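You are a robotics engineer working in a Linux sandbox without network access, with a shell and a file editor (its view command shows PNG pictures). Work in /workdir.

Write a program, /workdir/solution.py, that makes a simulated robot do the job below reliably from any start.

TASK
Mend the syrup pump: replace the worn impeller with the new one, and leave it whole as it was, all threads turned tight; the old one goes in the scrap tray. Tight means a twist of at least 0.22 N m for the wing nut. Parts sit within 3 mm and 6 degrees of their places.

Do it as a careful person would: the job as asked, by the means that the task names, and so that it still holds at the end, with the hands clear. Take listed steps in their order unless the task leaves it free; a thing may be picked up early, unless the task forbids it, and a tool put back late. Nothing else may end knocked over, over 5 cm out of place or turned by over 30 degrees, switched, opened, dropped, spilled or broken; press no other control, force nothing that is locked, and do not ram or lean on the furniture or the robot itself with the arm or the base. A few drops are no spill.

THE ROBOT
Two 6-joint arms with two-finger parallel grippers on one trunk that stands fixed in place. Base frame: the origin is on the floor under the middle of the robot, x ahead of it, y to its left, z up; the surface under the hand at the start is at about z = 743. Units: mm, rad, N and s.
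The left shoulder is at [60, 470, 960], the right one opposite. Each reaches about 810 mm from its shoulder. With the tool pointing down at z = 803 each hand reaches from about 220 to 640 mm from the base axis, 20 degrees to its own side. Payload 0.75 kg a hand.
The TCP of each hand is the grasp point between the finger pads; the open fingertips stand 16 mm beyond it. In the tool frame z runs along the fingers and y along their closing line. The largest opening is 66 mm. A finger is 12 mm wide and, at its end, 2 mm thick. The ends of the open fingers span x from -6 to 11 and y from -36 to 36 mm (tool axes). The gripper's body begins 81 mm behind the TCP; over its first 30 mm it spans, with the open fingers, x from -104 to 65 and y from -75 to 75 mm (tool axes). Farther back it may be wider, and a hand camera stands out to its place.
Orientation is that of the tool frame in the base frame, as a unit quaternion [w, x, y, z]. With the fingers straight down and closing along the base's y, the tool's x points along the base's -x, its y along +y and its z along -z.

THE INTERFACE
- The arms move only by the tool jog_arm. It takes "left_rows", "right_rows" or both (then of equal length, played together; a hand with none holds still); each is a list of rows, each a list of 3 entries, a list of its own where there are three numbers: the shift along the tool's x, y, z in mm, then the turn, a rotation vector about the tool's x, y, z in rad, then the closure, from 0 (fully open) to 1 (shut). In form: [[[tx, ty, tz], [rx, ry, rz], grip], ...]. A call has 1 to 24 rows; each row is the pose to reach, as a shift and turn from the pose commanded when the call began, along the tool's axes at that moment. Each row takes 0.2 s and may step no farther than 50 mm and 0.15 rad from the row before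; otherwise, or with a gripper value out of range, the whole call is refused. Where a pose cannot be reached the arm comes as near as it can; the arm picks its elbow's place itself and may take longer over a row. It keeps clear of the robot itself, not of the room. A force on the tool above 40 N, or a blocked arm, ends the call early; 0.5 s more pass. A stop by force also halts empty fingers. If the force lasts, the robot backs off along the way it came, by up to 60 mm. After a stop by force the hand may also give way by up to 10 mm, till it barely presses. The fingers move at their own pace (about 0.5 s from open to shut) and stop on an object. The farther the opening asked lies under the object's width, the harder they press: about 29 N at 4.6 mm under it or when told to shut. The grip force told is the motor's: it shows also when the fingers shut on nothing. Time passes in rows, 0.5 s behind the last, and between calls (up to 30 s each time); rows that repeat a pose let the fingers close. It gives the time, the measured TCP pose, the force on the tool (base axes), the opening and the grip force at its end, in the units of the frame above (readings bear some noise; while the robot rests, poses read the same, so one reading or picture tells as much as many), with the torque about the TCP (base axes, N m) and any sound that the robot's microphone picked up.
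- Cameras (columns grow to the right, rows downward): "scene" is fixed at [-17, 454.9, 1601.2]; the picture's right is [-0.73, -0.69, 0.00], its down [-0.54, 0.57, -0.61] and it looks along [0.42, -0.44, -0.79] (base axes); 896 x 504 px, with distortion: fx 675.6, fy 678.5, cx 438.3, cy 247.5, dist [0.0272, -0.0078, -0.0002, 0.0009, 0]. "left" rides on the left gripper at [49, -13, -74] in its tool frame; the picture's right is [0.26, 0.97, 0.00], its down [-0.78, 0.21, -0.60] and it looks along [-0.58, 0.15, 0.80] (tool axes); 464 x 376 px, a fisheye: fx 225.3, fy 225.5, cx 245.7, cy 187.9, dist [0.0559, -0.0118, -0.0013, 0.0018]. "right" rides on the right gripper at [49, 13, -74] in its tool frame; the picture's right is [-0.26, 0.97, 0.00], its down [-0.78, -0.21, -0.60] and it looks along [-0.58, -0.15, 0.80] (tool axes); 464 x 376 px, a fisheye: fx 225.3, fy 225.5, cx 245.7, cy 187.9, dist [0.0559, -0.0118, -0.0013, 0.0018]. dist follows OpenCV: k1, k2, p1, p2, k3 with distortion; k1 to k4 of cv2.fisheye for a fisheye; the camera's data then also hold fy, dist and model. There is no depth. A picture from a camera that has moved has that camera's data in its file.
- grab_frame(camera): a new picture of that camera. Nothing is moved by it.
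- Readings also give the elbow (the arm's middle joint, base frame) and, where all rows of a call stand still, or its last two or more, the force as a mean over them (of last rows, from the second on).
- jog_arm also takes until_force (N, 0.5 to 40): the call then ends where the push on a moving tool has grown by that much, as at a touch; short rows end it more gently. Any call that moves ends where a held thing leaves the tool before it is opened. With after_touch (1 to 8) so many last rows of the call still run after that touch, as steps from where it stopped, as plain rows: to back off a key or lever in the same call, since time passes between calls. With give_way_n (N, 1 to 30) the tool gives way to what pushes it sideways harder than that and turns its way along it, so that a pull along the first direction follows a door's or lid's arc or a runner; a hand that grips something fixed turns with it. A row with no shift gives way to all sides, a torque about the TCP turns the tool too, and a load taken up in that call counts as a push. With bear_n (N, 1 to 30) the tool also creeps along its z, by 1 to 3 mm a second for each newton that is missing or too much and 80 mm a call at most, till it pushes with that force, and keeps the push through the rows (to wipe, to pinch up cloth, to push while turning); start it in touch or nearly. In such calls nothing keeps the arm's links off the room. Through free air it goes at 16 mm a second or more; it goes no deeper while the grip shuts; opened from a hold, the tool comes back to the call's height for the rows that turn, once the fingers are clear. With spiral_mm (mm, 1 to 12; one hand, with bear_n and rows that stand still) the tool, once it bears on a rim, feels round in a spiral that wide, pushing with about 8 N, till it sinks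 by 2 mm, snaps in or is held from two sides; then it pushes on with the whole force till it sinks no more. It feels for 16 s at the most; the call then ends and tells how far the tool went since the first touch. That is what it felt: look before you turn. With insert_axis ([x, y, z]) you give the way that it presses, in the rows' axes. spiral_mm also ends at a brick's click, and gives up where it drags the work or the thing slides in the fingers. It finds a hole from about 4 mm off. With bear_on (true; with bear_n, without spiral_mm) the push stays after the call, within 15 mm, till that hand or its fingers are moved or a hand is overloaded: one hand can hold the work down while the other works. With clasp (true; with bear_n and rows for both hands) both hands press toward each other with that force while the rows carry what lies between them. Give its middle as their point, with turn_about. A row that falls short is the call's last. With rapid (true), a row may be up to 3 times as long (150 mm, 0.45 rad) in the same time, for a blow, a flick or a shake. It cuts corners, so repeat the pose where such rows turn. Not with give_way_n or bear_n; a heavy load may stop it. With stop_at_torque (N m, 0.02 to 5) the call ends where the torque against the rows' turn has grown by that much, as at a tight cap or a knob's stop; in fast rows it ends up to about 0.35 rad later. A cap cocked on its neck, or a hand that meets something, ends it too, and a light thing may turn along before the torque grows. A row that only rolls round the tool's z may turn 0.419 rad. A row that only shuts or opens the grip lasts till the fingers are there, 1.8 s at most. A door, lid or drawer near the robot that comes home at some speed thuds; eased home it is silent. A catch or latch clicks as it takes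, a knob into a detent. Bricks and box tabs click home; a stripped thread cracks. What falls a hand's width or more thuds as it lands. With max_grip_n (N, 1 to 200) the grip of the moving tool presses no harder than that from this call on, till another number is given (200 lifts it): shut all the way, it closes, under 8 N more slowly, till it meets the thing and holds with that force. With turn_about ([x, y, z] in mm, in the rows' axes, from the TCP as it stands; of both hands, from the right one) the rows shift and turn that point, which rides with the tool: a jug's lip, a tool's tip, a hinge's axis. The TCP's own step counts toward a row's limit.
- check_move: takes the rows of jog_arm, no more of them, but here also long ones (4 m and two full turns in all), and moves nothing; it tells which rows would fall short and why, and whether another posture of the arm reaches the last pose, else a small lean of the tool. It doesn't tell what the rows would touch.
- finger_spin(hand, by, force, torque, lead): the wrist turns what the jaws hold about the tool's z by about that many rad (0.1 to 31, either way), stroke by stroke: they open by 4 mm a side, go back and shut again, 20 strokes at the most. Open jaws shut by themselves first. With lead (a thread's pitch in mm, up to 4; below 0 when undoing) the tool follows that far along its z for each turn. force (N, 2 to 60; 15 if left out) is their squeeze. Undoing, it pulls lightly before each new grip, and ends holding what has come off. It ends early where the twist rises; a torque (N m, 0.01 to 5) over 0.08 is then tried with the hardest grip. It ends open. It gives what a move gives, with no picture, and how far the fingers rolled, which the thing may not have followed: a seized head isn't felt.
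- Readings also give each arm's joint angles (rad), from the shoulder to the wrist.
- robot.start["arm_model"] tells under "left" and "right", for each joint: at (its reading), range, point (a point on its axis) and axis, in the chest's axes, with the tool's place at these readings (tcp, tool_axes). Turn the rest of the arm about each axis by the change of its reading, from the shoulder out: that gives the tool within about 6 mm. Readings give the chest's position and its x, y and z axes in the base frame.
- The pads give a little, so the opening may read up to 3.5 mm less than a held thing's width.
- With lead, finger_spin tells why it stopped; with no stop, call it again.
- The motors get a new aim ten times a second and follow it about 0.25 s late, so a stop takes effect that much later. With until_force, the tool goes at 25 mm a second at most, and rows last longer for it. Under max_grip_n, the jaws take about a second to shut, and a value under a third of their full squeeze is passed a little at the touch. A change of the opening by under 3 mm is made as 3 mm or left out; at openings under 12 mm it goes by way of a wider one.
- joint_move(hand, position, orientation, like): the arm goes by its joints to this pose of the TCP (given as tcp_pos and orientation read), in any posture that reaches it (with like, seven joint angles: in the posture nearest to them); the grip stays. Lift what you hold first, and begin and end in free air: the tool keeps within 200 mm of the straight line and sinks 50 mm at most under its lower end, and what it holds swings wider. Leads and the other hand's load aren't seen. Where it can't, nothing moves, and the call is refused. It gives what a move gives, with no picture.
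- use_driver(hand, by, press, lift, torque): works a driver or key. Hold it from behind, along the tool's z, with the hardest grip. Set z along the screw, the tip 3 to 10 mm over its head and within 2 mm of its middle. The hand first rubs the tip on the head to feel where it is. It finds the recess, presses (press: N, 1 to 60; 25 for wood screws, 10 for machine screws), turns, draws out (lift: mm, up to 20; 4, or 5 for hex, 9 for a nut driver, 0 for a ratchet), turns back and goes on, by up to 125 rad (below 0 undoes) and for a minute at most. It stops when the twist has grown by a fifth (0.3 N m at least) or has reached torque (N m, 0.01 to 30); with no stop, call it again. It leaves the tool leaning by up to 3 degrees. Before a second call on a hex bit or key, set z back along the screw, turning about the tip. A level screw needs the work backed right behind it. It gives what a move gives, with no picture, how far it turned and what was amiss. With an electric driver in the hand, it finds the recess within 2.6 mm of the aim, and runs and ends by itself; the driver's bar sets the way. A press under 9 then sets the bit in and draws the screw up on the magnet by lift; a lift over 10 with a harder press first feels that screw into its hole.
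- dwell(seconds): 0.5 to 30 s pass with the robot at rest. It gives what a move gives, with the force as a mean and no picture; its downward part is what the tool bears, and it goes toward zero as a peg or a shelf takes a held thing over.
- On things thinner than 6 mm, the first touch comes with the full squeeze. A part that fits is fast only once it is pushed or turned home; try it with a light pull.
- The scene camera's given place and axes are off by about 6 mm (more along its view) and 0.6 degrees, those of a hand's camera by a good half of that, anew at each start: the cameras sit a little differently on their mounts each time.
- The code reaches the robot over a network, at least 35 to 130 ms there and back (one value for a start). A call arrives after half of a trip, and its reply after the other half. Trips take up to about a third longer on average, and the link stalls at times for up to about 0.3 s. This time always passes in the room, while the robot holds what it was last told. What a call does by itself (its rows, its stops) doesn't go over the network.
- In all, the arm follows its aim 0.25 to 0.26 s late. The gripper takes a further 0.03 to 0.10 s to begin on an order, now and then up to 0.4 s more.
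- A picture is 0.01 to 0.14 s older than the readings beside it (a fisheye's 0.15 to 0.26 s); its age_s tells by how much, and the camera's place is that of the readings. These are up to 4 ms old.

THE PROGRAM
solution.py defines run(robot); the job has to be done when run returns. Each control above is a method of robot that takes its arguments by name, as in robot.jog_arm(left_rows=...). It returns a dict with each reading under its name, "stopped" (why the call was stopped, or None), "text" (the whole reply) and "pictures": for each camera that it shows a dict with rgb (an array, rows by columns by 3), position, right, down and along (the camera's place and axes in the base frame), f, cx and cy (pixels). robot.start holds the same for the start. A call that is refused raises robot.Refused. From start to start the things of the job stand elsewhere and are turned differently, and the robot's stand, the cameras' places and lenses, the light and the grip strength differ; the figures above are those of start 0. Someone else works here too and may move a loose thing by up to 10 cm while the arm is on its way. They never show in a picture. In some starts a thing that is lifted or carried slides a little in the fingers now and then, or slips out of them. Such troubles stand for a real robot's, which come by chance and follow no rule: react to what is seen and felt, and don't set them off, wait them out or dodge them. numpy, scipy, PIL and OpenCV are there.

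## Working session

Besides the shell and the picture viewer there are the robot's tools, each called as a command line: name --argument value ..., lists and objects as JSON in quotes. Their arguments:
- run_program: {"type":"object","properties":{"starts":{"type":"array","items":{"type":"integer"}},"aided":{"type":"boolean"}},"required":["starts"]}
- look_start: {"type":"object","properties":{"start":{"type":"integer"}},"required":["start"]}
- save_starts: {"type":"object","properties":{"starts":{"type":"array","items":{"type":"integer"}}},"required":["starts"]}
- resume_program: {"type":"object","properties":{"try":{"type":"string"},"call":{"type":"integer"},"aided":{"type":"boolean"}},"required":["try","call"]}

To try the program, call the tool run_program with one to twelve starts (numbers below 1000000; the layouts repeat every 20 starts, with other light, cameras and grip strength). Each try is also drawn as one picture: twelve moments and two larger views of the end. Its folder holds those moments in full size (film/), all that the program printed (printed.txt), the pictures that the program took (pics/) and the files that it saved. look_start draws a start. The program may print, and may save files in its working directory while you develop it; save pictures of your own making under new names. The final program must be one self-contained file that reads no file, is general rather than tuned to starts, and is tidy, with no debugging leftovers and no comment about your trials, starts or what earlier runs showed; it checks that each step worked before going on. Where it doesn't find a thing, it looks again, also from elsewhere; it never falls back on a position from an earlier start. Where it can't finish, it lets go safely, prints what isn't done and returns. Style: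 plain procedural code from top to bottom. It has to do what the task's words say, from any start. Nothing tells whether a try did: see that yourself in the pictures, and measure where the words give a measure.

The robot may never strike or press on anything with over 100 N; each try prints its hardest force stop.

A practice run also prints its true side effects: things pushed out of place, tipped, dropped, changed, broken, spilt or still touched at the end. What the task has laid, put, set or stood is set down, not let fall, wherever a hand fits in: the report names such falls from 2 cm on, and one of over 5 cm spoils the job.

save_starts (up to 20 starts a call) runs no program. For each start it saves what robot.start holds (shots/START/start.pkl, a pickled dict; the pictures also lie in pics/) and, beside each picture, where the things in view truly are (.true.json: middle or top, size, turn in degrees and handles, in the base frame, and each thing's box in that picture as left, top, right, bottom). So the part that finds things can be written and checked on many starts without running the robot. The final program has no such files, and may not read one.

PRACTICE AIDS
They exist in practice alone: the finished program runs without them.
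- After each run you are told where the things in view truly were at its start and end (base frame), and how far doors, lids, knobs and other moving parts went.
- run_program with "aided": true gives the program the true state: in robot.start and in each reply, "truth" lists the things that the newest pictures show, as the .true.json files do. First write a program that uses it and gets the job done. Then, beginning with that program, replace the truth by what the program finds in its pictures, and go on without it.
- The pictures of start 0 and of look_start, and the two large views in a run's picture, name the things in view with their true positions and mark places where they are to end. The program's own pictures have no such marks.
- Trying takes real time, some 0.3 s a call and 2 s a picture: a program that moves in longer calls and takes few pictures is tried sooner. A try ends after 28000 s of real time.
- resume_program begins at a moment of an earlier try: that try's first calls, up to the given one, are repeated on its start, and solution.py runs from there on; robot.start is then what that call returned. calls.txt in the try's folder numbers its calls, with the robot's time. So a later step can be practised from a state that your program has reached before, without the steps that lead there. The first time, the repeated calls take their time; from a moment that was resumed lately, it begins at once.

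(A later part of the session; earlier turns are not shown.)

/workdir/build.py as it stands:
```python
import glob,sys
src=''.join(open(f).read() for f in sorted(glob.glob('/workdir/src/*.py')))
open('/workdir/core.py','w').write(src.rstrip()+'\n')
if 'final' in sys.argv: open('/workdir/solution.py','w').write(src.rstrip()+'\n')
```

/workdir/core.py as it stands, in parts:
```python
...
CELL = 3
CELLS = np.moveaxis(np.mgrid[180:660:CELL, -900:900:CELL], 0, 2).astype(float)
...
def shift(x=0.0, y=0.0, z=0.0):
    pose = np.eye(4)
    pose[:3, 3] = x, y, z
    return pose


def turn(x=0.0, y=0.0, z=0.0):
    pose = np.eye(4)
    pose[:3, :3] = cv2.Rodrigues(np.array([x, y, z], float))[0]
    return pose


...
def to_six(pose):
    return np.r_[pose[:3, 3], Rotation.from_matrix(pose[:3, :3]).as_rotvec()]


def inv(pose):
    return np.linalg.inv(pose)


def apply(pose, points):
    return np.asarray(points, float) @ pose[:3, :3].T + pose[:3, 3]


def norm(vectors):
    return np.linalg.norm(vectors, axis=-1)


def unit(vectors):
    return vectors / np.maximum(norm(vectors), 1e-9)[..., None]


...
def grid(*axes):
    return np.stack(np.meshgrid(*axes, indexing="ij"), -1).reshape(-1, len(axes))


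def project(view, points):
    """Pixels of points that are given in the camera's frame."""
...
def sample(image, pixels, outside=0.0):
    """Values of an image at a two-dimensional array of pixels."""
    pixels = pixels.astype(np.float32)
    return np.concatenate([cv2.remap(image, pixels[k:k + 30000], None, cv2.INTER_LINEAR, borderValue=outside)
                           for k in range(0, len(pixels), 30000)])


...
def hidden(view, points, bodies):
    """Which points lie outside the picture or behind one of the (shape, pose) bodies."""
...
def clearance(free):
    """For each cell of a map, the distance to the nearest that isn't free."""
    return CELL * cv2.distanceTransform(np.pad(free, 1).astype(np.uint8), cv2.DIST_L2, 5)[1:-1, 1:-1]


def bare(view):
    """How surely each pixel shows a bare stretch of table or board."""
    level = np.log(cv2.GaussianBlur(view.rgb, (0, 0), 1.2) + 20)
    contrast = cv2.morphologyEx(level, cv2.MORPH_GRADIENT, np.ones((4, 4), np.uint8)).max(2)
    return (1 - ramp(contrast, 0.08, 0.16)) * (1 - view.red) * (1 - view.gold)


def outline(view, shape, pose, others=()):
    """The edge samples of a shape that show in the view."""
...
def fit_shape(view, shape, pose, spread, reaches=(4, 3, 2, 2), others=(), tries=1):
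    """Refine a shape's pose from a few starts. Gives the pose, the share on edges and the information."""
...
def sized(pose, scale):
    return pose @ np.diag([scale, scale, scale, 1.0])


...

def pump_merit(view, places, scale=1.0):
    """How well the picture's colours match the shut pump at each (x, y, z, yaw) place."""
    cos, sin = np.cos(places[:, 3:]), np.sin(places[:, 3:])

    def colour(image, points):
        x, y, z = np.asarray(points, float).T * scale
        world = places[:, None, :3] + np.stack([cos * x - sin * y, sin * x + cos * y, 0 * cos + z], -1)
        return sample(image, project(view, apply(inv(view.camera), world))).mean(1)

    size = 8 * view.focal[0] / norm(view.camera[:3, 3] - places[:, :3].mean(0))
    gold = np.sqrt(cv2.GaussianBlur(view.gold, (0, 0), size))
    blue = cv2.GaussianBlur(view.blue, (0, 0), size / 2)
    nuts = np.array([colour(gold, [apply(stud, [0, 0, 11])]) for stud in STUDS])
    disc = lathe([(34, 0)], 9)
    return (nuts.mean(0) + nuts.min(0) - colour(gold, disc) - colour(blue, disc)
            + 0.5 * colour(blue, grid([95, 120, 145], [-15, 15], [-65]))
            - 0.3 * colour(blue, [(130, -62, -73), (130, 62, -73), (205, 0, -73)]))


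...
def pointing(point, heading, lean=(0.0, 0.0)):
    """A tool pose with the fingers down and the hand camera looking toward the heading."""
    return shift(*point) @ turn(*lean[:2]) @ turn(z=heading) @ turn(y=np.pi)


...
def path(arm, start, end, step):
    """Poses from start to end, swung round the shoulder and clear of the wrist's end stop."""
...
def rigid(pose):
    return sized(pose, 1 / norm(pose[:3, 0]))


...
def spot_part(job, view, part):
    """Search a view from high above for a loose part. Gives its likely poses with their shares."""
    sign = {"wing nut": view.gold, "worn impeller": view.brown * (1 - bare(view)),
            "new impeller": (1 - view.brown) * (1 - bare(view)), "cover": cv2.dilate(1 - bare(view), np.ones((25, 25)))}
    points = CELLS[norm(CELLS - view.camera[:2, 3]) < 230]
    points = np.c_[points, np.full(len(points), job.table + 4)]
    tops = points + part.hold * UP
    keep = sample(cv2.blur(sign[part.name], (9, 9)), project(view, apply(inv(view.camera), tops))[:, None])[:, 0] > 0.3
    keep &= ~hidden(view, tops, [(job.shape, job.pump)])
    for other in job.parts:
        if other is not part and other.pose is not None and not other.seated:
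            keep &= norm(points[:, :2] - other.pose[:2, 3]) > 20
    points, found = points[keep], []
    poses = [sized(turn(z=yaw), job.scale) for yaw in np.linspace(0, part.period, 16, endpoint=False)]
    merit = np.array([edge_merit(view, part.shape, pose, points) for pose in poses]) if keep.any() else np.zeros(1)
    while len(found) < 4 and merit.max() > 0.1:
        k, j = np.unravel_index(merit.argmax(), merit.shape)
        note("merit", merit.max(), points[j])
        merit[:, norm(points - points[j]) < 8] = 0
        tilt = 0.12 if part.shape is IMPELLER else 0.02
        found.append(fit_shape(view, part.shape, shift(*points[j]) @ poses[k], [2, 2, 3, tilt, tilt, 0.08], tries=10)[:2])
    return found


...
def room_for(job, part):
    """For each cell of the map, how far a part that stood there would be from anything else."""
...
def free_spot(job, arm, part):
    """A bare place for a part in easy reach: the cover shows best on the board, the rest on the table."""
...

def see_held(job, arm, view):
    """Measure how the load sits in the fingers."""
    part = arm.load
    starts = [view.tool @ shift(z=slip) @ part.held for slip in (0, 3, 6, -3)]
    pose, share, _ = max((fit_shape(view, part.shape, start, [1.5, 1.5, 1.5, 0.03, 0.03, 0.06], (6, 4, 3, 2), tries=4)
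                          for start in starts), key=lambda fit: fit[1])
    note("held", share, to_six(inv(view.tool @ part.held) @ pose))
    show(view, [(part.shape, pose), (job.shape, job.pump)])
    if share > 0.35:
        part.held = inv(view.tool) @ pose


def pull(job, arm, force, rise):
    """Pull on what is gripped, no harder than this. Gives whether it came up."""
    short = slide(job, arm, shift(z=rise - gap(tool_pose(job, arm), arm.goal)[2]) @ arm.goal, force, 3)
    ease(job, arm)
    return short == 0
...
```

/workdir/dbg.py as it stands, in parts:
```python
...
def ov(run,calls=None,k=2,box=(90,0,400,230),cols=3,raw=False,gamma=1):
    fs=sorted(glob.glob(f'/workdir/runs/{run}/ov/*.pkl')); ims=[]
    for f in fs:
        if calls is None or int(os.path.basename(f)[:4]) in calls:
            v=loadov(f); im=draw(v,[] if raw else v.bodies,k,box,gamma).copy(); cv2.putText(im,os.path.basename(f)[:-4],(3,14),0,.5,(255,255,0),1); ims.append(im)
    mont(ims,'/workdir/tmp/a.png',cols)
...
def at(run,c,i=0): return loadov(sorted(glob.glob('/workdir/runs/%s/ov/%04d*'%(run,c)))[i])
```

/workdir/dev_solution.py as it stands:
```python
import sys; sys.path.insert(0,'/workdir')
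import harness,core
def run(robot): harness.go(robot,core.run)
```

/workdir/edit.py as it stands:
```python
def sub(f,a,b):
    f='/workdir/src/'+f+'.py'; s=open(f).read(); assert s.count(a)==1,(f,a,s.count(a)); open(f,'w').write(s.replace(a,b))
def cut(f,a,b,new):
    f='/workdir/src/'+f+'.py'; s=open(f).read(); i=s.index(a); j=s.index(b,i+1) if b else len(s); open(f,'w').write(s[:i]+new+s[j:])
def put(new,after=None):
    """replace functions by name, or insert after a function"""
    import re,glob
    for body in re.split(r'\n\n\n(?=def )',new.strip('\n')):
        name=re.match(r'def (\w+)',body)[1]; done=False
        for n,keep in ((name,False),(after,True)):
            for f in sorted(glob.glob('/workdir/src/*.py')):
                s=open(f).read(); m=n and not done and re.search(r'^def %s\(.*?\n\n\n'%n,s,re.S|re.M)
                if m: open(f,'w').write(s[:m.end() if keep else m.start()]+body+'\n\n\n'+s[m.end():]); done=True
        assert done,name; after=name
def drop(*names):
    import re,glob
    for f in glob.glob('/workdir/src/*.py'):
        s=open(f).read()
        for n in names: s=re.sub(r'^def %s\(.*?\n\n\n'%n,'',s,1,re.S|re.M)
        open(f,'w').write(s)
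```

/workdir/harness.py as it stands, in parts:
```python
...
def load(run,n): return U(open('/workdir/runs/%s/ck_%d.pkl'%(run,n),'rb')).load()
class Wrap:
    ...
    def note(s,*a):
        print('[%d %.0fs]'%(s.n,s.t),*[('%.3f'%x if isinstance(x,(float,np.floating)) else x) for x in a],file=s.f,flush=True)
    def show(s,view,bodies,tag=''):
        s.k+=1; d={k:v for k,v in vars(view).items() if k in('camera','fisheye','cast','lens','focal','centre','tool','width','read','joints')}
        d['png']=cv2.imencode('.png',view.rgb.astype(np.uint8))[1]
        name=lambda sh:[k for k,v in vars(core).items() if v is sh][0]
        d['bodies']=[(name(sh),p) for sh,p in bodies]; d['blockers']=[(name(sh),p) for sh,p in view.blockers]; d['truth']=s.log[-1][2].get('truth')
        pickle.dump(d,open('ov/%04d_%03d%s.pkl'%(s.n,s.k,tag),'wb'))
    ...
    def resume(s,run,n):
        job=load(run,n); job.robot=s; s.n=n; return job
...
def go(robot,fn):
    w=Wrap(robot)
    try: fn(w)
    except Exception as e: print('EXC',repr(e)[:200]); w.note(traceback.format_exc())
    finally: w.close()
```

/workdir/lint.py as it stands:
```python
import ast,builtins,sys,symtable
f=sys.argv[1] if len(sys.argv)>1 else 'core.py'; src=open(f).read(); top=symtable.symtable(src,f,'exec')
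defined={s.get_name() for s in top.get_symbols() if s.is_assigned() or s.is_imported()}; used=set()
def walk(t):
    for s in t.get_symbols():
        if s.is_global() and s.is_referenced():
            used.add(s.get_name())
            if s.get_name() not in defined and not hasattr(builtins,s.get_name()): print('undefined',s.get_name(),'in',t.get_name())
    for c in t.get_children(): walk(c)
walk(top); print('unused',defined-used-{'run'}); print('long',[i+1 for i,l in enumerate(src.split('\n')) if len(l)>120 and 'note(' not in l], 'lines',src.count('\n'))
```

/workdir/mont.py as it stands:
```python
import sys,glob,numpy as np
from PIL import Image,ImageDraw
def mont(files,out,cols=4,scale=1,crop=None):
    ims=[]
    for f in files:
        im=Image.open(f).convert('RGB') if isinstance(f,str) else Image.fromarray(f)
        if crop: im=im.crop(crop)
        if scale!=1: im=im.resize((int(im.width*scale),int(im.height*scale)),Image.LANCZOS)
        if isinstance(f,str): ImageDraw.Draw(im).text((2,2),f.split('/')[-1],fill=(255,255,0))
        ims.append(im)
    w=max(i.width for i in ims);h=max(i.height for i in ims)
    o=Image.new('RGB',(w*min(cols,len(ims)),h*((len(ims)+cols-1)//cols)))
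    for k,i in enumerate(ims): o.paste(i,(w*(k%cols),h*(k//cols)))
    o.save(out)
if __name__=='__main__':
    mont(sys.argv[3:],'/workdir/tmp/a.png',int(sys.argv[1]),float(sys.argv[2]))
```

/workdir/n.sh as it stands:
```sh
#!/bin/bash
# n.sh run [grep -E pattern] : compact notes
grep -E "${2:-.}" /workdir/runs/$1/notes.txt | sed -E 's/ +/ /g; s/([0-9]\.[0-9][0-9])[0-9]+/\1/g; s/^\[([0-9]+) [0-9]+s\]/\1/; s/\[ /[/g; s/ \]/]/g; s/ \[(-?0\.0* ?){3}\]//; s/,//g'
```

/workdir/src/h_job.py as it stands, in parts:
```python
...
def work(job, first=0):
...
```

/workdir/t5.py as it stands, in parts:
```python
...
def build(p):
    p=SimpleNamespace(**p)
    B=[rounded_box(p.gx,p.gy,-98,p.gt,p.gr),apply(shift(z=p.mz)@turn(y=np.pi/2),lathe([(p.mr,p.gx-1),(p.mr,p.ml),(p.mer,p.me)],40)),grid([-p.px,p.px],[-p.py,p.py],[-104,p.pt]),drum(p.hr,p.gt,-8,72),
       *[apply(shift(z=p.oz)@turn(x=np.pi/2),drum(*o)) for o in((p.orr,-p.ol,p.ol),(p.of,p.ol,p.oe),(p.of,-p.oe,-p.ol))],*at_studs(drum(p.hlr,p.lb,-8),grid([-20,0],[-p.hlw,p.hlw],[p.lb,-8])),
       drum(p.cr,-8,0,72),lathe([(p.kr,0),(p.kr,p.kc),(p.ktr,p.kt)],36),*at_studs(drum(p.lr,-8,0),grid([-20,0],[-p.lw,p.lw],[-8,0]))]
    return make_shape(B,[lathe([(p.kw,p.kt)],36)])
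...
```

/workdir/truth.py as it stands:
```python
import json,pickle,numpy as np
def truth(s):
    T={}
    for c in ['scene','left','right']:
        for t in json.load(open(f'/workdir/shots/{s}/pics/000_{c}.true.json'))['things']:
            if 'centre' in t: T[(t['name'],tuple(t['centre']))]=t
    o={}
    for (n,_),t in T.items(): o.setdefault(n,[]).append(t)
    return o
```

View /workdir/tmp/a.png

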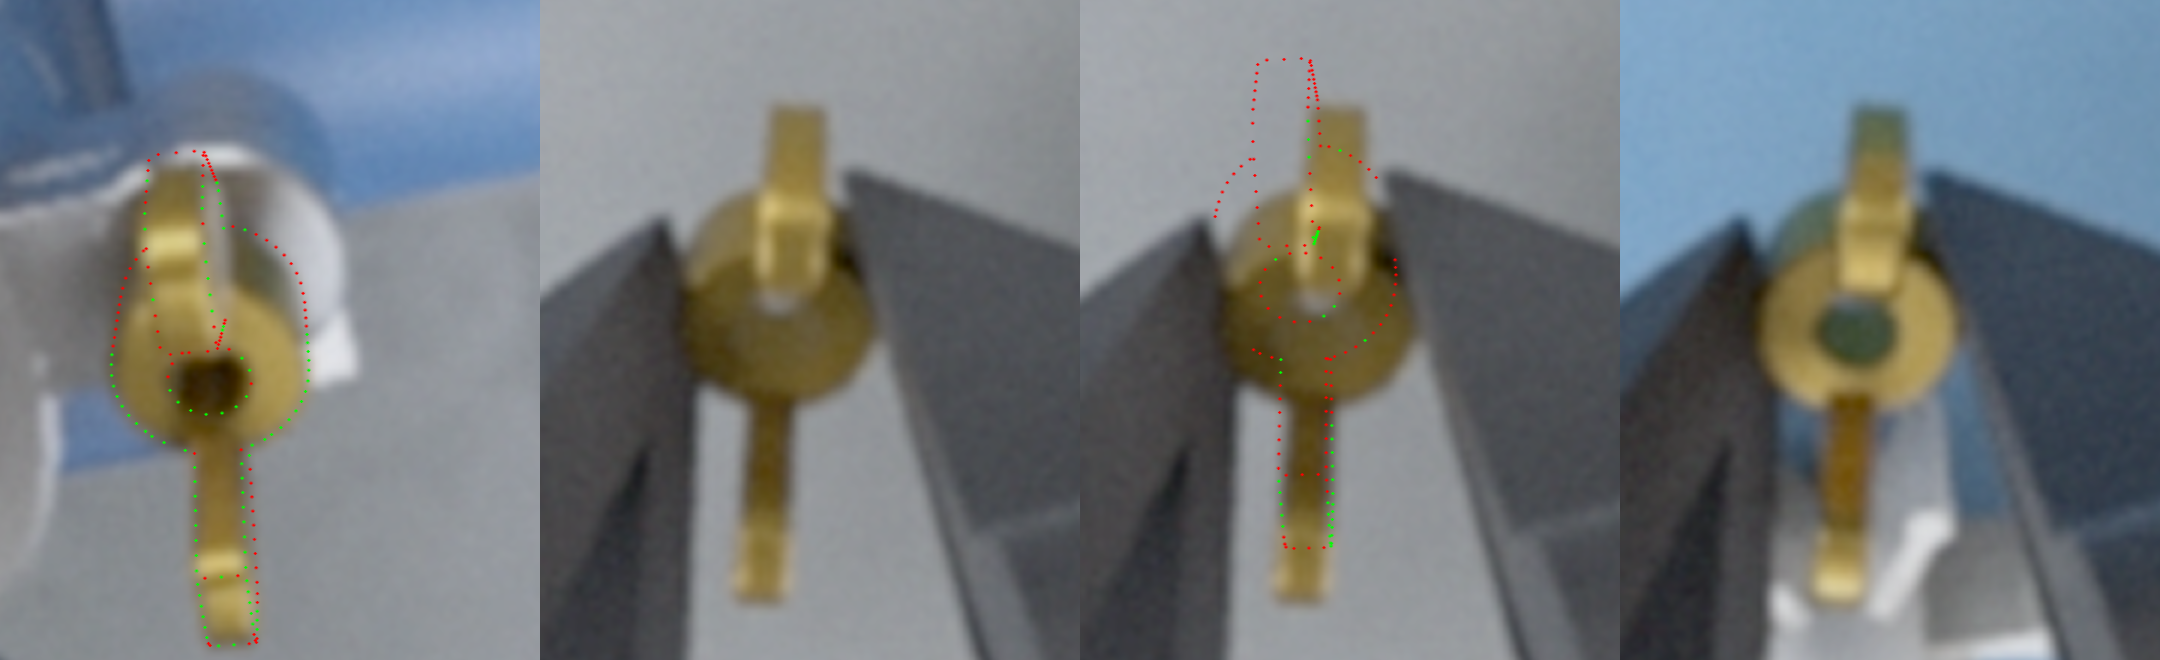

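```bash
cd /workdir && cat > /tmp/e.py <<'E'
import sys; sys.path.insert(0,'/workdir')
from edit import *
put('''
def to_poses(sixes):
    poses = np.tile(np.eye(4), (len(sixes), 1, 1))
    poses[:, :3, 3], poses[:, :3, :3] = sixes[:, :3], Rotation.from_rotvec(sixes[:, 3:]).as_matrix()
    return poses
''','to_pose')
put('''
def edge_merit(view, edges, poses, blur):
    """How well the picture's edges match these edge samples at each pose."""
    edges = edges[::len(edges) // 90 + 1].astype(np.float32)
    local = (inv(view.camera) @ poses).astype(np.float32).transpose(0, 2, 1)
    points = edges[:, :3] @ local[:, :3, :3] + local[:, 3:, :3]
    pixels = project(view, points)
    along = unit(project(view, points + edges[:, 3:6] @ local[:, :3, :3]) - pixels)
    xx, yy, xy = ((a * b).sum(2) for a, b in ((view.dx, view.dx), (view.dy, view.dy), (view.dx, view.dy)))
    field = np.dstack([yy - xx, -2 * xy]) / (xx + yy + 3 * view.grain ** 2)[..., None]
    seen = sample(cv2.GaussianBlur(field, (0, 0), blur), pixels)
    u, v = along[..., 0], along[..., 1]
    return (seen[..., 0] * (u * u - v * v) + seen[..., 1] * 2 * u * v).mean(1)


def search_shape(view, shape, poses, spread, others=()):
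    """Fit a shape, starting from the likeliest of many poses. Gives the pose and the share on edges."""
    merit = edge_merit(view, outline(view, shape, poses[len(poses) // 2], others), poses, 1.3)
    fits = [fit_shape(view, shape, poses[k], spread, others=others, tries=2)
            for k in np.argsort(-merit)[[0, 1, 3, 6, 10]]]
    return max(fits, key=lambda fit: fit[1])[:2]
''','pump_merit')
sub('c_vision','''    edges = edges[::len(edges) // 90 + 1].astype(np.float32)
''','''    if not len(edges):
        return np.zeros(len(poses))
    edges = edges[::len(edges) // 90 + 1].astype(np.float32)
''')
sub('f_work','''    merit = np.array([edge_merit(view, part.shape, pose, points) for pose in poses]) if keep.any() else np.zeros(1)
''','''    edges = outline(SimpleNamespace(**{**vars(view), "camera": pointing([0, 0, 300], 0.0), "blockers": []}),
                    part.shape, np.eye(4))
    edges, places = edges[abs(edges[:, 5]) < 0.7], to_poses(np.c_[points, 0 * points])
    merit = np.array([edge_merit(view, edges, places @ pose, 0.8) for pose in poses]) if keep.any() else np.zeros(1)
''')
put('''
def see_held(job, arm, view):
    """Measure how the load sits in the fingers. Gives whether it shows there."""
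    part = arm.load
    pinch = shift(z=10)
    slips = to_poses(grid(np.arange(-4, 4.1), [0], np.arange(-6, 12.1, 1.5), [0], [-0.08, 0, 0.08],
                          np.arange(-7, 8) * 1.4 / part.radius))
    centred = shift(y=-apply(part.held, [0, 0, part.hold])[1]) @ part.held
    pose, share = search_shape(view, part.shape, view.tool @ pinch @ slips @ inv(pinch) @ centred,
                               [1, 0.7, 1.5, 0.02, 0.02, 0.05])
    note("held", share, to_six(inv(view.tool @ part.held) @ pose))
    show(view, [(part.shape, pose), (job.shape, job.pump)])
    if share > 0.35:
        part.held = inv(view.tool) @ pose
    return share > 0.35
''')
E
python /tmp/e.py; python build.py; python -c "
from dbg import *
import harness,core
core.note=lambda *a:print(*a)
job=harness.load('019_start2',45); R=job.arms[1]; R.load=n=job.nuts[0]
for c in (98,100,102,105,109,111):
    v=at('019_start2',c); n.held=inv(v.tool)@at('019_start2',98).tool@inv(at('019_start2',98).tool)@v.tool@sized(shift(0,0,17.5)@turn(z=.27)@turn(x=np.pi),job.scale)
    t=time.time(); see_held(job,R,v); print(time.time()-t,to_six(rigid(n.held)@turn(x=np.pi)))
ims=[]
for v in (at('019_start2',98),at('019_start2',47),at('012_start9',427)):
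    b=v.blockers; v.blockers=[]; im=cv2.resize((255*(v.rgb/255)**.6).astype(np.uint8),None,fx=1.5,fy=1.5)
    for s,p in b:
        for so in s.solids:
            P=np.vstack([so[i]+(so[j]-so[i])*t for i in range(len(so)) for j in range(i) for t in np.linspace(0,1,9)])
            cv2.polylines(im,[cv2.convexHull((1.5*project(v,apply(inv(v.camera)@p,P))).astype(np.int32))],True,(255,0,0),1)
    ims.append(im)
mont(ims,'tmp/a.png',3)
"
```

```text
held 0.6063241881892947 [-0.314  0.095 -1.727 -0.01  -0.002 -0.065]
0.14548349380493164 [-0.274 -0.173 19.206 -0.01   0.001  0.335]
held 0.615883885515234 [-0.541  0.116 -2.123 -0.008  0.    -0.066]
0.1414172649383545 [-0.484 -0.253 19.598 -0.008 -0.002  0.336]
held 0.6122938186687156 [-0.26   0.091 -1.677 -0.01  -0.002 -0.067]
0.3255772590637207 [-0.224 -0.155 19.157 -0.01   0.001  0.337]
held 0.7116244047182465 [-0.485  0.102 -2.065 -0.009  0.001 -0.068]
0.20887374877929688 [-0.435 -0.225 19.54  -0.009 -0.002  0.338]
held 0.6840663437224762 [-1.183  0.062 -2.419 -0.013  0.078 -0.069]
0.1364736557006836 [-1.11  -0.371 19.89  -0.002 -0.079  0.339]
held 0.6609942260029792 [-1.008 -0.068 -2.048 -0.018  0.078 -0.071]
0.13630962371826172 [-0.977 -0.201 19.524 -0.007 -0.08   0.341]
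```

View /workdir/tmp/a.png

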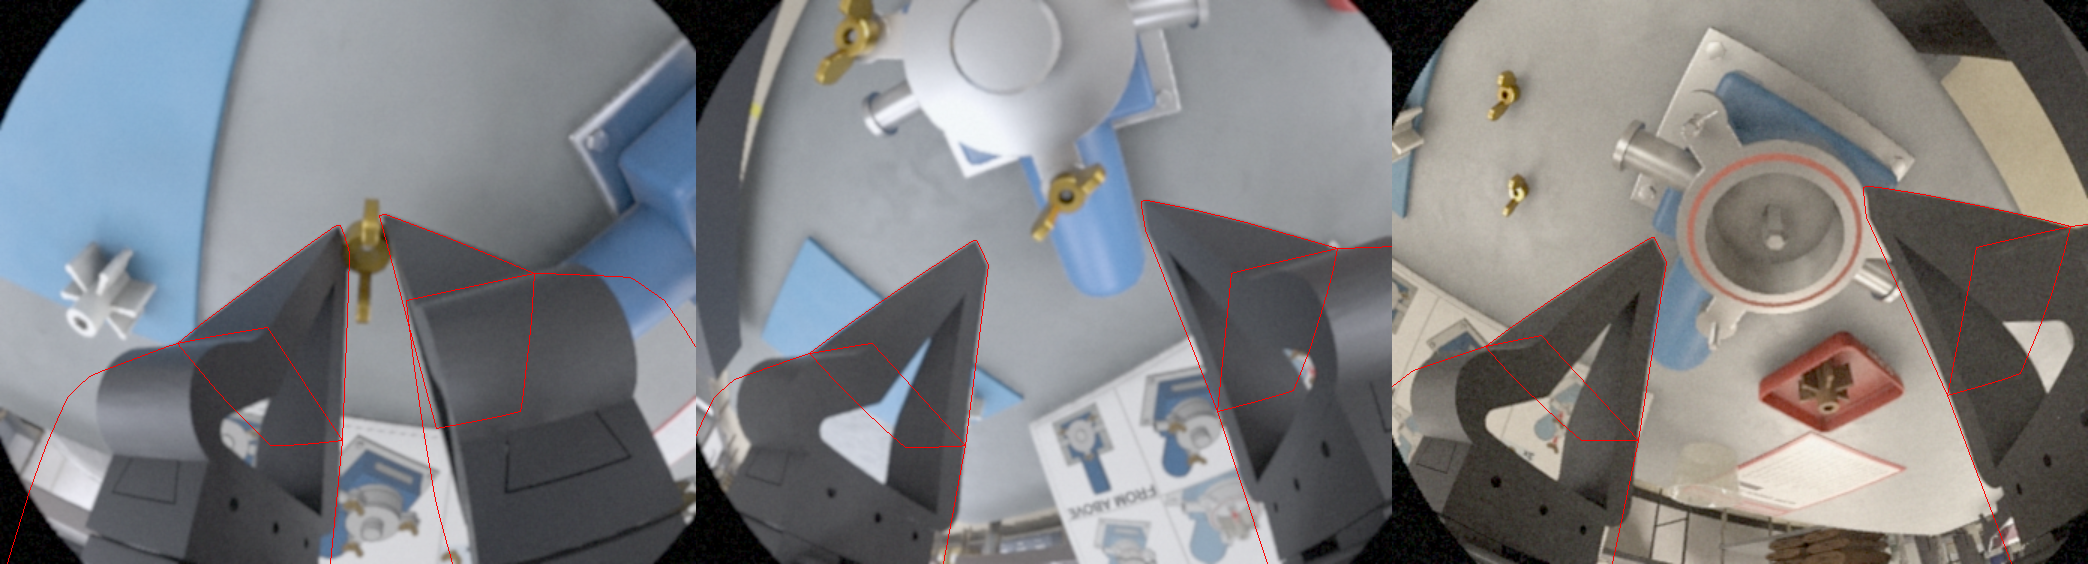

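```bash
cd /workdir && cat > /tmp/e.py <<'E'
import sys; sys.path.insert(0,'/workdir')
from edit import *
put('''
def see_held(job, arm, view):
    """Measure how the load sits in the fingers. Gives whether it shows there."""
    part, pinch, fits = arm.load, shift(z=10), []
    centred = shift(y=-apply(part.held, [0, 0, part.hold])[1]) @ part.held
    for swings in ([0], [-0.24, -0.16, -0.08, 0.08, 0.16, 0.24]):
        slips = to_poses(grid(np.arange(-4, 4.1), [0], np.arange(-6, 12.1, 1.5), [0], swings,
                              np.arange(-7, 8) * 1.4 / part.radius))
        fits.append(search_shape(view, part.shape, view.tool @ pinch @ slips @ inv(pinch) @ centred,
                                 [1, 0.7, 1.5, 0.02, 0.02, 0.05]))
        pose, share = max(fits, key=lambda fit: fit[1])
        if share > 0.45:
            break
    note("held", share, to_six(inv(view.tool @ part.held) @ pose))
    show(view, [(part.shape, pose), (job.shape, job.pump)])
    if share > 0.35:
        part.held = inv(view.tool) @ pose
    return share > 0.35


def chart(job, view):
    """Enter in the map of the table how bare, blue and red it looks below this view."""
    height = view.camera[2, 3] - job.table
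    points = np.dstack([CELLS, np.full(CELLS.shape[:2], job.table + 4)])
    load = view.arm.load
    bodies = [(job.shape, job.pump)] + ([(load.shape, view.tool @ load.held)] if load else [])
    shown = norm(CELLS - view.camera[:2, 3]) < 1.3 * height
    shown[shown] = ~hidden(view, points[shown], bodies)
    shown = clearance(shown) > CELL + 0.035 * height
    pixels = project(view, apply(inv(view.camera), points[shown]))
    job.ground[shown] = sample(np.dstack([bare(view), view.blue, view.red]), pixels[:, None])[:, 0]
''')
E
python /tmp/e.py; python build.py; cat > rs.sh <<'E'
#!/bin/bash
# rs.sh run step : write a solution.py that resumes at the checkpoint of that step; no args: whole job
cd /workdir; python build.py; python lint.py
if [ -z "$1" ]; then cp dev_solution.py solution.py; exit; fi
n=$(grep "CHECKPOINT $2 " runs/$1/notes.txt | sed -E 's/^\[([0-9]+).*/\1/')
cat > solution.py <<F
import sys; sys.path.insert(0,'/workdir')
import harness,core
def run(robot): harness.go(robot,lambda w:core.work(w.resume('$1',$n),$2))
F
echo call $n
E
chmod +x rs.sh; ./rs.sh 019_start2 3
python -c "
from dbg import *
import harness,core
core.note=lambda *a:print(*a)
job=harness.load('019_start2',45); R=job.arms[1]; R.load=n=job.nuts[0]; n.seated=False
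v=at('019_start2',98); v.arm=R; n.held=sized(shift(0,0,17.5)@turn(z=.27)@turn(x=np.pi),job.scale)
s=free_spot(job,R,n); see_held(job,R,v); chart(job,v); print(s,room_for(job,n)[norm(CELLS-s[:2])<CELL])
"
```

```text
unused {'VANE'}
long [728, 806, 881] lines 1435
call 45
held 0.627671238931216 [-0.888  0.119 -2.628 -0.009  0.004 -0.066]
[ 387.    -333.     738.996] [46.51]
```

resume_program --try "019_start2" --call 45

```text
start 2: the program ran to its end; ended at 979 s after 632 calls; force stops 0; side effects: none; picture: runs/020_start2/film.png
truly, at the start (base frame, mm): syrup pump middle [384.0, -166.0, 797.0], turned -124.0 degrees; new impeller middle [469.0, -484.0, 771.0], turned -36.0 degrees; pump cover middle [355.0, -146.0, 853.0], turned -124.0 degrees; wing nut middle [393.0, -172.0, 857.0], turned 84.0 degrees; wing nut middle [349.0, -80.0, 857.0], turned -17.0 degrees; wing nut middle [291.0, -164.0, 857.0], turned 95.0 degrees; scrap tray top [419.0, 96.0, 746.0], turned -93.0 degrees; scrap tray middle [419.0, 96.0, 755.0], turned -93.0 degrees; pump leaflet middle [698.0, -299.0, 873.0], turned -99.0 degrees; spares board middle [364.0, -517.0, 746.0], turned -103.0 degrees; drip insert middle [359.0, 321.0, 754.0], turned -88.0 degrees
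truly, at the end (base frame, mm): syrup pump middle [378.0, -152.0, 797.0], turned -134.0 degrees; new impeller middle [470.0, -484.0, 771.0], turned -37.0 degrees; pump cover middle [336.0, -532.0, 766.0], turned 176.0 degrees; wing nut middle [387.0, -334.0, 753.0], turned -168.0 degrees; wing nut middle [455.0, -307.0, 753.0], turned -165.0 degrees; wing nut middle [322.0, -340.0, 753.0], turned -164.0 degrees; worn impeller middle [423.0, 94.0, 768.0], turned -124.0 degrees; scrap tray top [420.0, 96.0, 746.0], turned -93.0 degrees; spares board middle [364.0, -517.0, 746.0], turned -103.0 degrees; drip insert middle [359.0, 321.0, 754.0], turned -88.0 degrees
Gave up: the fingers don't get hold of the new impeller. Not done: put the new impeller on the shaft; press the new impeller home; put the cover on; turn wing nut 1 tight; turn wing nut 2 tight; turn wing nut 3 tight.
```

```bash
cd /workdir; ./n.sh 020_start2 "CHECK|TROUBLE|>>|Error|File" | cut -c1-200
```

```text
45 CHECKPOINT 3 take off wing nut 1
136 CHECKPOINT 4 take off wing nut 2
216 CHECKPOINT 5 take off wing nut 3
277 CHECKPOINT 6 take off the cover
310 CHECKPOINT 7 find the worn impeller
313 CHECKPOINT 8 put the worn impeller in the scrap tray
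339 TROUBLE scrap_worn_impeller the worn impeller doesn't come out
370 TROUBLE scrap_worn_impeller the worn impeller doesn't come out
402 TROUBLE scrap_worn_impeller the worn impeller doesn't come out
446 CHECKPOINT 9 put the new impeller on the shaft
488 TROUBLE put_in_impeller the fingers don't get hold of the new impeller
531 TROUBLE put_in_impeller the fingers don't get hold of the new impeller
576 TROUBLE put_in_impeller the fingers don't get hold of the new impeller
625 TROUBLE put_in_impeller the fingers don't get hold of the new impeller
675 TROUBLE put_in_impeller the fingers don't get hold of the new impeller
```

```bash
cd /workdir && ./n.sh 020_start2 | awk '($1>=277 && $1<=345) || ($1>=402 && $1<=466)' | cut -c1-130
```

```text
277 CHECKPOINT 6 take off the cover
279 anchor 0.58 [-2. -1. 1. 2. 0. -3.]
280 settle 1 [0.9 0.9 0.3 0.9 -0.5 0.5]
281 anchor 0.59 [-2. -2. 1. 2. -0. -3.]
283 settle 2 [0.9 0.2 1.4 0.1 0.1 0.3]
284 shut cover 32.80 29.00
285 slide 0.00 0 [-1. -0.4 -19. -1. 0.8 0.2] [-6.2 -7.6 -1.7]
286 slide 3.00 0 [-0.9 -0.3 -18.7 -0.3 1.2 0.2] [0.6 1.2 -5.9]
287 slide 5.80 0 [-0.5 0.1 -18.7 -0.1 0.8 0.2] [0.5 1.3 -9.0]
288 slide 8.80 0 [-0.3 0.2 -18. 0.1 0.4 -0.2] [2.5 2.0 -9.0]
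289 slide 11.30 0 [-0.2 0.7 -16.4 0.1 1.3 -0.2] [-2.6 -3.3 -12.1]
290 slide 13.20 0 [-0. 0.6 -13.4 1.1 0.9 0.1] [3.1 3.3 -10.1]
291 slide 14.10 0 [-0.2 0.6 -10.1 1.1 0.1 -0.2] [-1.9 -3.4 -12.3]
292 slide 14.80 0 [2. 2.6 -1.6 3.5 -1.9 -0.3] [-1.4 -2.2 -10.3]
293 slide 11.80 0 [3.1 3.1 4.9 4.7 -2.7 0.] [0.7 0.5 -11.2]
298 held 0.60 [-0.14 -2.07 2.10 -0.15 0.01 0.01]
298 aside [336. -519. 746.99] 37.12
300 settle 1 [-1. -1. 0.2 -0.9 1.1 1.3]
301 slide 0.00 0 [0.1 0.3 24. 0.8 -0.7 0.7] [1.0 -0.1 0.8]
302 slide 0.70 0 [-1.3 -0.5 20.5 -1. 1.4 -0.2] [-0.2 -0.7 0.4]
303 slide 0.30 0 [0.2 -0.1 19.1 -0.7 -0.2 0.2] [0.0 -1.1 4.3]
304 slide 1.30 0 [0.5 -0.3 18.6 -0.3 -1.4 0.7] [-1.6 -1.3 11.1]
305 slide 3.00 0 [0.6 -0.4 18.6 0.1 -0.6 0.7] [-7.3 0.1 10.0]
306 slide 5.00 0 [0.6 -0.5 18.6 0.1 -0.2 0.3] [-4.9 -1.8 11.0]
307 slide 6.00 1 [0.7 -0.4 18.2 0.1 -0.2 0.3] [-5.6 -1.7 14.0]
310 CHECKPOINT 7 find the worn impeller
313 anchor 0.74 [-2. -1. 3. 3. -2. -5.]
313 seat worn impeller 0.53 [-0.20 -0.03 0.13 0.00 0.00 -0.51]
313 CHECKPOINT 8 put the worn impeller in the scrap tray
318 tray 66.00 [418.04 93.39]
318 tray 66.00 [418.04 93.39]
318 leans [np.float64(0.44) np.float64(0.38)]
322 anchor 0.72 [-2. -1. 3. 4. -2. -4.]
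323 settle 1 [-0.1 0.5 -0.9 -0.3 -0.3 -0.2]
324 anchor 0.68 [-2. -1. 4. 7. -3. -8.]
325 settle 1 [-0.5 0.1 0.5 0.3 0.7 -0.6]
326 shut worn impeller 19.50 28.90
327 slide 0.00 0 [-0.6 0.2 -30.8 -0.5 0.1 -0.2] [-0.1 0.2 -12.8]
328 slide 2.90 0 [-0.7 0.2 -30.7 -0.5 0.2 -0.7] [0.2 1.0 -14.9]
329 slide 5.80 0 [-0.7 0.2 -30.7 -0.5 0.2 -0.7] [-0.8 -0.7 -16.0]
330 slide 8.80 0 [-0.5 0.2 -30.6 -0.5 0.1 -0.6] [-2.5 -1.6 -14.8]
331 slide 11.70 0 [-0.5 0.3 -30.6 -0.2 0.3 -0.1] [-0.2 1.1 -16.1]
332 slide 14.70 0 [0.2 0.8 -30.1 0.2 -0.4 -0.5] [-3.4 -3.0 -16.5]
333 slide 17.40 0 [0.2 0.9 -30.1 0.2 -0.4 -0.5] [-4.0 -4.1 -19.1]
334 slide 20.40 0 [0.3 1.2 -29.9 0.5 -0.6 -1.4] [-4.5 -5.4 -20.5]
335 slide 23.20 0 [0.3 1.3 -29.9 0.5 -0.6 -1.4] [-6.9 -8.1 -21.5]
336 slide 26.20 0 [0.4 3.2 -29.2 2.5 -1. -1.1] [-7.8 -5.5 -28.0]
337 slide 28.80 0 [1.6 5.6 -27.5 4.5 -2.3 -1.2] [-5.8 -2.9 -30.0]
338 slide 30.00 1 [1.7 6. -27.3 4.5 -2.3 -1.2] [-6.2 -2.9 -31.5]
339 TROUBLE scrap_worn_impeller the worn impeller doesn't come out
402 TROUBLE scrap_worn_impeller the worn impeller doesn't come out
410 tray 66.00 [417.71 92.06]
410 tray 66.00 [417.71 92.06]
410 leans [np.float64(0.38) np.float64(0.38)]
414 anchor 0.28 [-1. -1. 0. -4. 0. -19.]
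414 anchor 0.71 [-1. 1. 2. 1. -7. 3.] [-5.13 5.04 -0.05]
415 settle 1 [0.3 1.9 1.2 0.9 -1. -0.1]
416 anchor 0.67 [-1. 2. 0. 1. -7. 2.]
418 settle 2 [-0.3 -1. -0. -0.3 1.2 -0.]
419 shut worn impeller 19.50 28.80
420 slide 0.00 0 [-0.1 0.6 -30.1 -0.1 0.3 0.2] [2.6 1.7 -8.6]
421 slide 2.40 0 [0.1 0.8 -28.2 0.6 -0.1 -0.3] [1.4 1.2 -7.1]
422 slide 4.10 0 [0.5 0.7 -27.3 1.2 0.6 -0.5] [1.5 2.2 -8.3]
423 slide 6.40 0 [0.5 0.7 -25.5 1.5 -0.2 -0.1] [-2.4 -1.2 -8.1]
424 slide 8.20 0 [0.8 0.7 -23.3 1.5 -0.2 -0.1] [-0.8 -2.7 -10.2]
425 slide 9.60 0 [0.7 0.7 -22. 2.1 -0.1 1.4] [-3.3 -4.9 -11.5]
426 slide 11.70 0 [0.9 1.5 -17.3 2.3 -1.2 0.4] [-3.9 -6.0 -9.8]
427 slide 11.40 0 [0.8 1.5 -17. 2.2 -0.8 0.] [-0.2 -1.4 -17.1]
428 slide 14.20 0 [3.9 5.2 -1.2 7.3 -5.3 1.1] [-1.3 -2.7 -6.1]
429 slide 6.10 0 [2.4 4.1 7.8 5.1 -4.4 0.4] [0.7 -0.3 -4.8]
433 held 0.64 [4.24 -5.94 0.26 -0.14 -0.09 0.07]
433 tray 63.00 [416.5 96.82]
435 settle 1 [0.6 0.8 -0.3 0.5 1. 0.4]
436 slide 0.00 0 [0.8 1.5 27.1 1.1 -2. -0.8] [-5.9 -11.2 1.9]
437 slide 2.50 0 [-3.1 -0.2 21.3 -0.8 2.9 1.] [-6.7 -9.5 1.2]
438 slide 0.50 0 [-0.2 0.9 20.5 1.2 -1.1 0.1] [0.9 1.3 3.2]
439 slide 1.90 0 [-1.5 0.2 16.8 -0.1 1. 0.9] [-8.1 -12.2 2.7]
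440 slide 1.30 0 [1.5 1.2 16.6 1. -1.1 -0.8] [-3.4 -4.4 3.0]
441 slide 3.20 0 [1.6 1.2 16.5 1. -1.1 -0.8] [-1.3 -1.4 4.5]
442 slide 5.10 0 [1.3 0.8 16.3 0.1 -0.8 0.4] [-5.9 -8.0 8.4]
443 slide 6.00 1 [1.1 0.5 16.4 -0.8 0.6 0.7] [-3.3 -4.1 7.8]
446 CHECKPOINT 9 put the new impeller on the shaft
449 see new impeller 0.75 [1.14 0.98 2.25 0.01 0.02 -0.01]
451 settle 2 [-0.7 -0.4 0.8 0.2 0.2 1.]
452 see new impeller 0.76 [-0.42 0.11 -0.13 0. -0.00 0.00]
454 settle 2 [0.1 0.5 0.3 -0.2 -0.3 -0.3]
455 shut new impeller 16.80 28.30
458 see new impeller 0.75 [0.04 -0.07 0.23 -0. 0. -0.00]
460 settle 2 [-0.5 0. -1.7 -0.4 0.6 -0.5]
461 see new impeller 0.74 [-0.12 -0.17 -0.66 0. -0.00 0.]
462 settle 1 [0.4 -0.1 -0.2 -0.3 -0.7 1.1]
463 shut new impeller 16.40 28.80
466 see new impeller 0.73 [0.10 0.26 0.91 0. 0.00 0.00]
```

```bash
cd /workdir && ./n.sh 020_start2 | awk '($1>=346 && $1<=402)' | grep -v "tray\|settle\|lean" | cut -c1-100; ./n.sh 020_start2 "shut new" | awk '{printf "%s ",$5}'; python -c "
from dbg import *
ov('020_start2',[298,313,433,452],k=2,box=(110,20,380,260),cols=4,gamma=.7)
"
```

```text
351 anchor 0.27 [0. -1. 1. -3. 4. -17.]
351 anchor 0.71 [-0. 1. 2. 2. -6. 4.] [-3.52 6.86 -0.05]
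353 anchor 0.71 [-1. 1. 1. 4. -5. -0.]
355 shut worn impeller 19.50 28.90
356 slide 0.00 0 [-0.5 0.4 -29.6 -1.4 0.4 0.] [1.2 0.6 -4.6]
357 slide 2.00 0 [-0.3 0.4 -29.5 -0.5 0.4 -0.2] [4.6 4.5 -3.2]
358 slide 5.00 0 [-0.4 0. -28.7 0.8 -0.3 -0.5] [4.5 4.9 -5.7]
359 slide 7.40 0 [-0.4 0.1 -28.4 0.8 -0.3 -0.5] [2.3 2.3 -9.0]
360 slide 10.20 0 [-0.1 0.1 -28. 0.7 0.1 -0.8] [-0.7 0.1 -12.7]
361 slide 12.90 0 [-0.3 0.2 -27.2 1.1 -0.2 0.1] [-0.5 -1.7 -13.2]
362 slide 15.40 0 [-0.3 0.4 -26.8 1.2 -0.6 -1.3] [-6.4 -7.4 -16.0]
363 slide 18.10 0 [-0. 0.7 -25.3 1.7 -1.3 -0.4] [-5.7 -7.2 -16.2]
364 slide 20.00 0 [-0. 0.6 -25. 2.3 -0.6 -0.2] [-8.1 -9.8 -22.8]
365 slide 22.80 0 [-0. 0.6 -24.8 1.8 -0.8 0.1] [-7.3 -7.7 -19.4]
366 slide 25.60 0 [0.1 0.8 -24.6 2.2 -0.6 -0.2] [-8.4 -11.1 -19.4]
367 slide 28.50 0 [0. 4.8 -22.2 4.6 -1.8 0.3] [-7.3 -6.9 -22.7]
368 slide 29.80 0 [0.3 7.3 -21.1 5.8 -2.5 -0.] [-6.9 -2.9 -32.0]
369 slide 30.00 1 [-0. 7.9 -20.6 6.1 -2.5 0.9] [-6.2 -1.9 -27.0]
370 TROUBLE scrap_worn_impeller the worn impeller doesn't come out
382 anchor 0.26 [-1. -0. 0. -3. 0. -20.]
382 anchor 0.70 [-1. 1. 2. 2. -7. 3.] [-4.54 6.12 -0.06]
384 anchor 0.67 [-1. 1. 1. 4. -5. 0.]
387 shut worn impeller 19.10 29.00
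388 slide 0.00 0 [-0.1 0.4 -30.9 -0. 0.5 0.3] [3.4 5.9 -5.7]
389 slide 2.90 0 [-0. 0.6 -30.4 0.2 0.2 -0.1] [3.0 5.0 -5.7]
390 slide 5.60 0 [0.1 0.6 -29.5 0.4 -0.1 -0.3] [4.7 4.9 -6.5]
391 slide 7.90 0 [0.1 0.6 -29.2 0.1 0. 1.1] [0.0 2.3 -9.9]
392 slide 10.70 0 [-0.1 0.6 -27.3 0.8 -0.5 0.8] [2.2 3.2 -10.0]
393 slide 12.40 0 [0. 0.8 -25.6 1.1 -0.7 -0.1] [-5.3 -4.3 -14.5]
394 slide 14.20 0 [0.2 0.7 -24.4 1.6 -0.6 1.4] [-5.8 -6.6 -15.8]
395 slide 16.40 0 [0.1 0.8 -23.6 1.2 -1.2 0.3] [-6.5 -7.5 -18.5]
396 slide 18.80 0 [0.2 0.8 -23.1 1.4 -0.7 0.4] [-7.6 -7.6 -18.9]
397 slide 21.50 0 [0.3 1. -22.9 1.6 -1. 0.4] [-5.3 -6.7 -16.8]
398 slide 24.30 0 [0.1 2.7 -21.7 2.3 -1.5 0.1] [-7.1 -9.1 -23.0]
399 slide 26.50 0 [0.3 4. -20.7 3.3 -1.5 -0.2] [-6.2 -5.7 -26.8]
400 slide 28.80 0 [0.8 5.1 -20.2 4.4 -1.9 -0.4] [-5.5 -2.8 -30.4]
401 slide 30.00 1 [1.4 6.3 -19.1 5. -2.1 -0.4] [-5.2 -2.2 -33.6]
402 TROUBLE scrap_worn_impeller the worn impeller doesn't come out
16.80 16.40 16.40 16.40 16.80 16.40 16.80 16.40 16.40 16.40 16.40 16.40 16.80 16.80 16.80 16.40 16.40 16.80 16.40 16.80 16.40 16.40 16.40 16.80 16.80 
```

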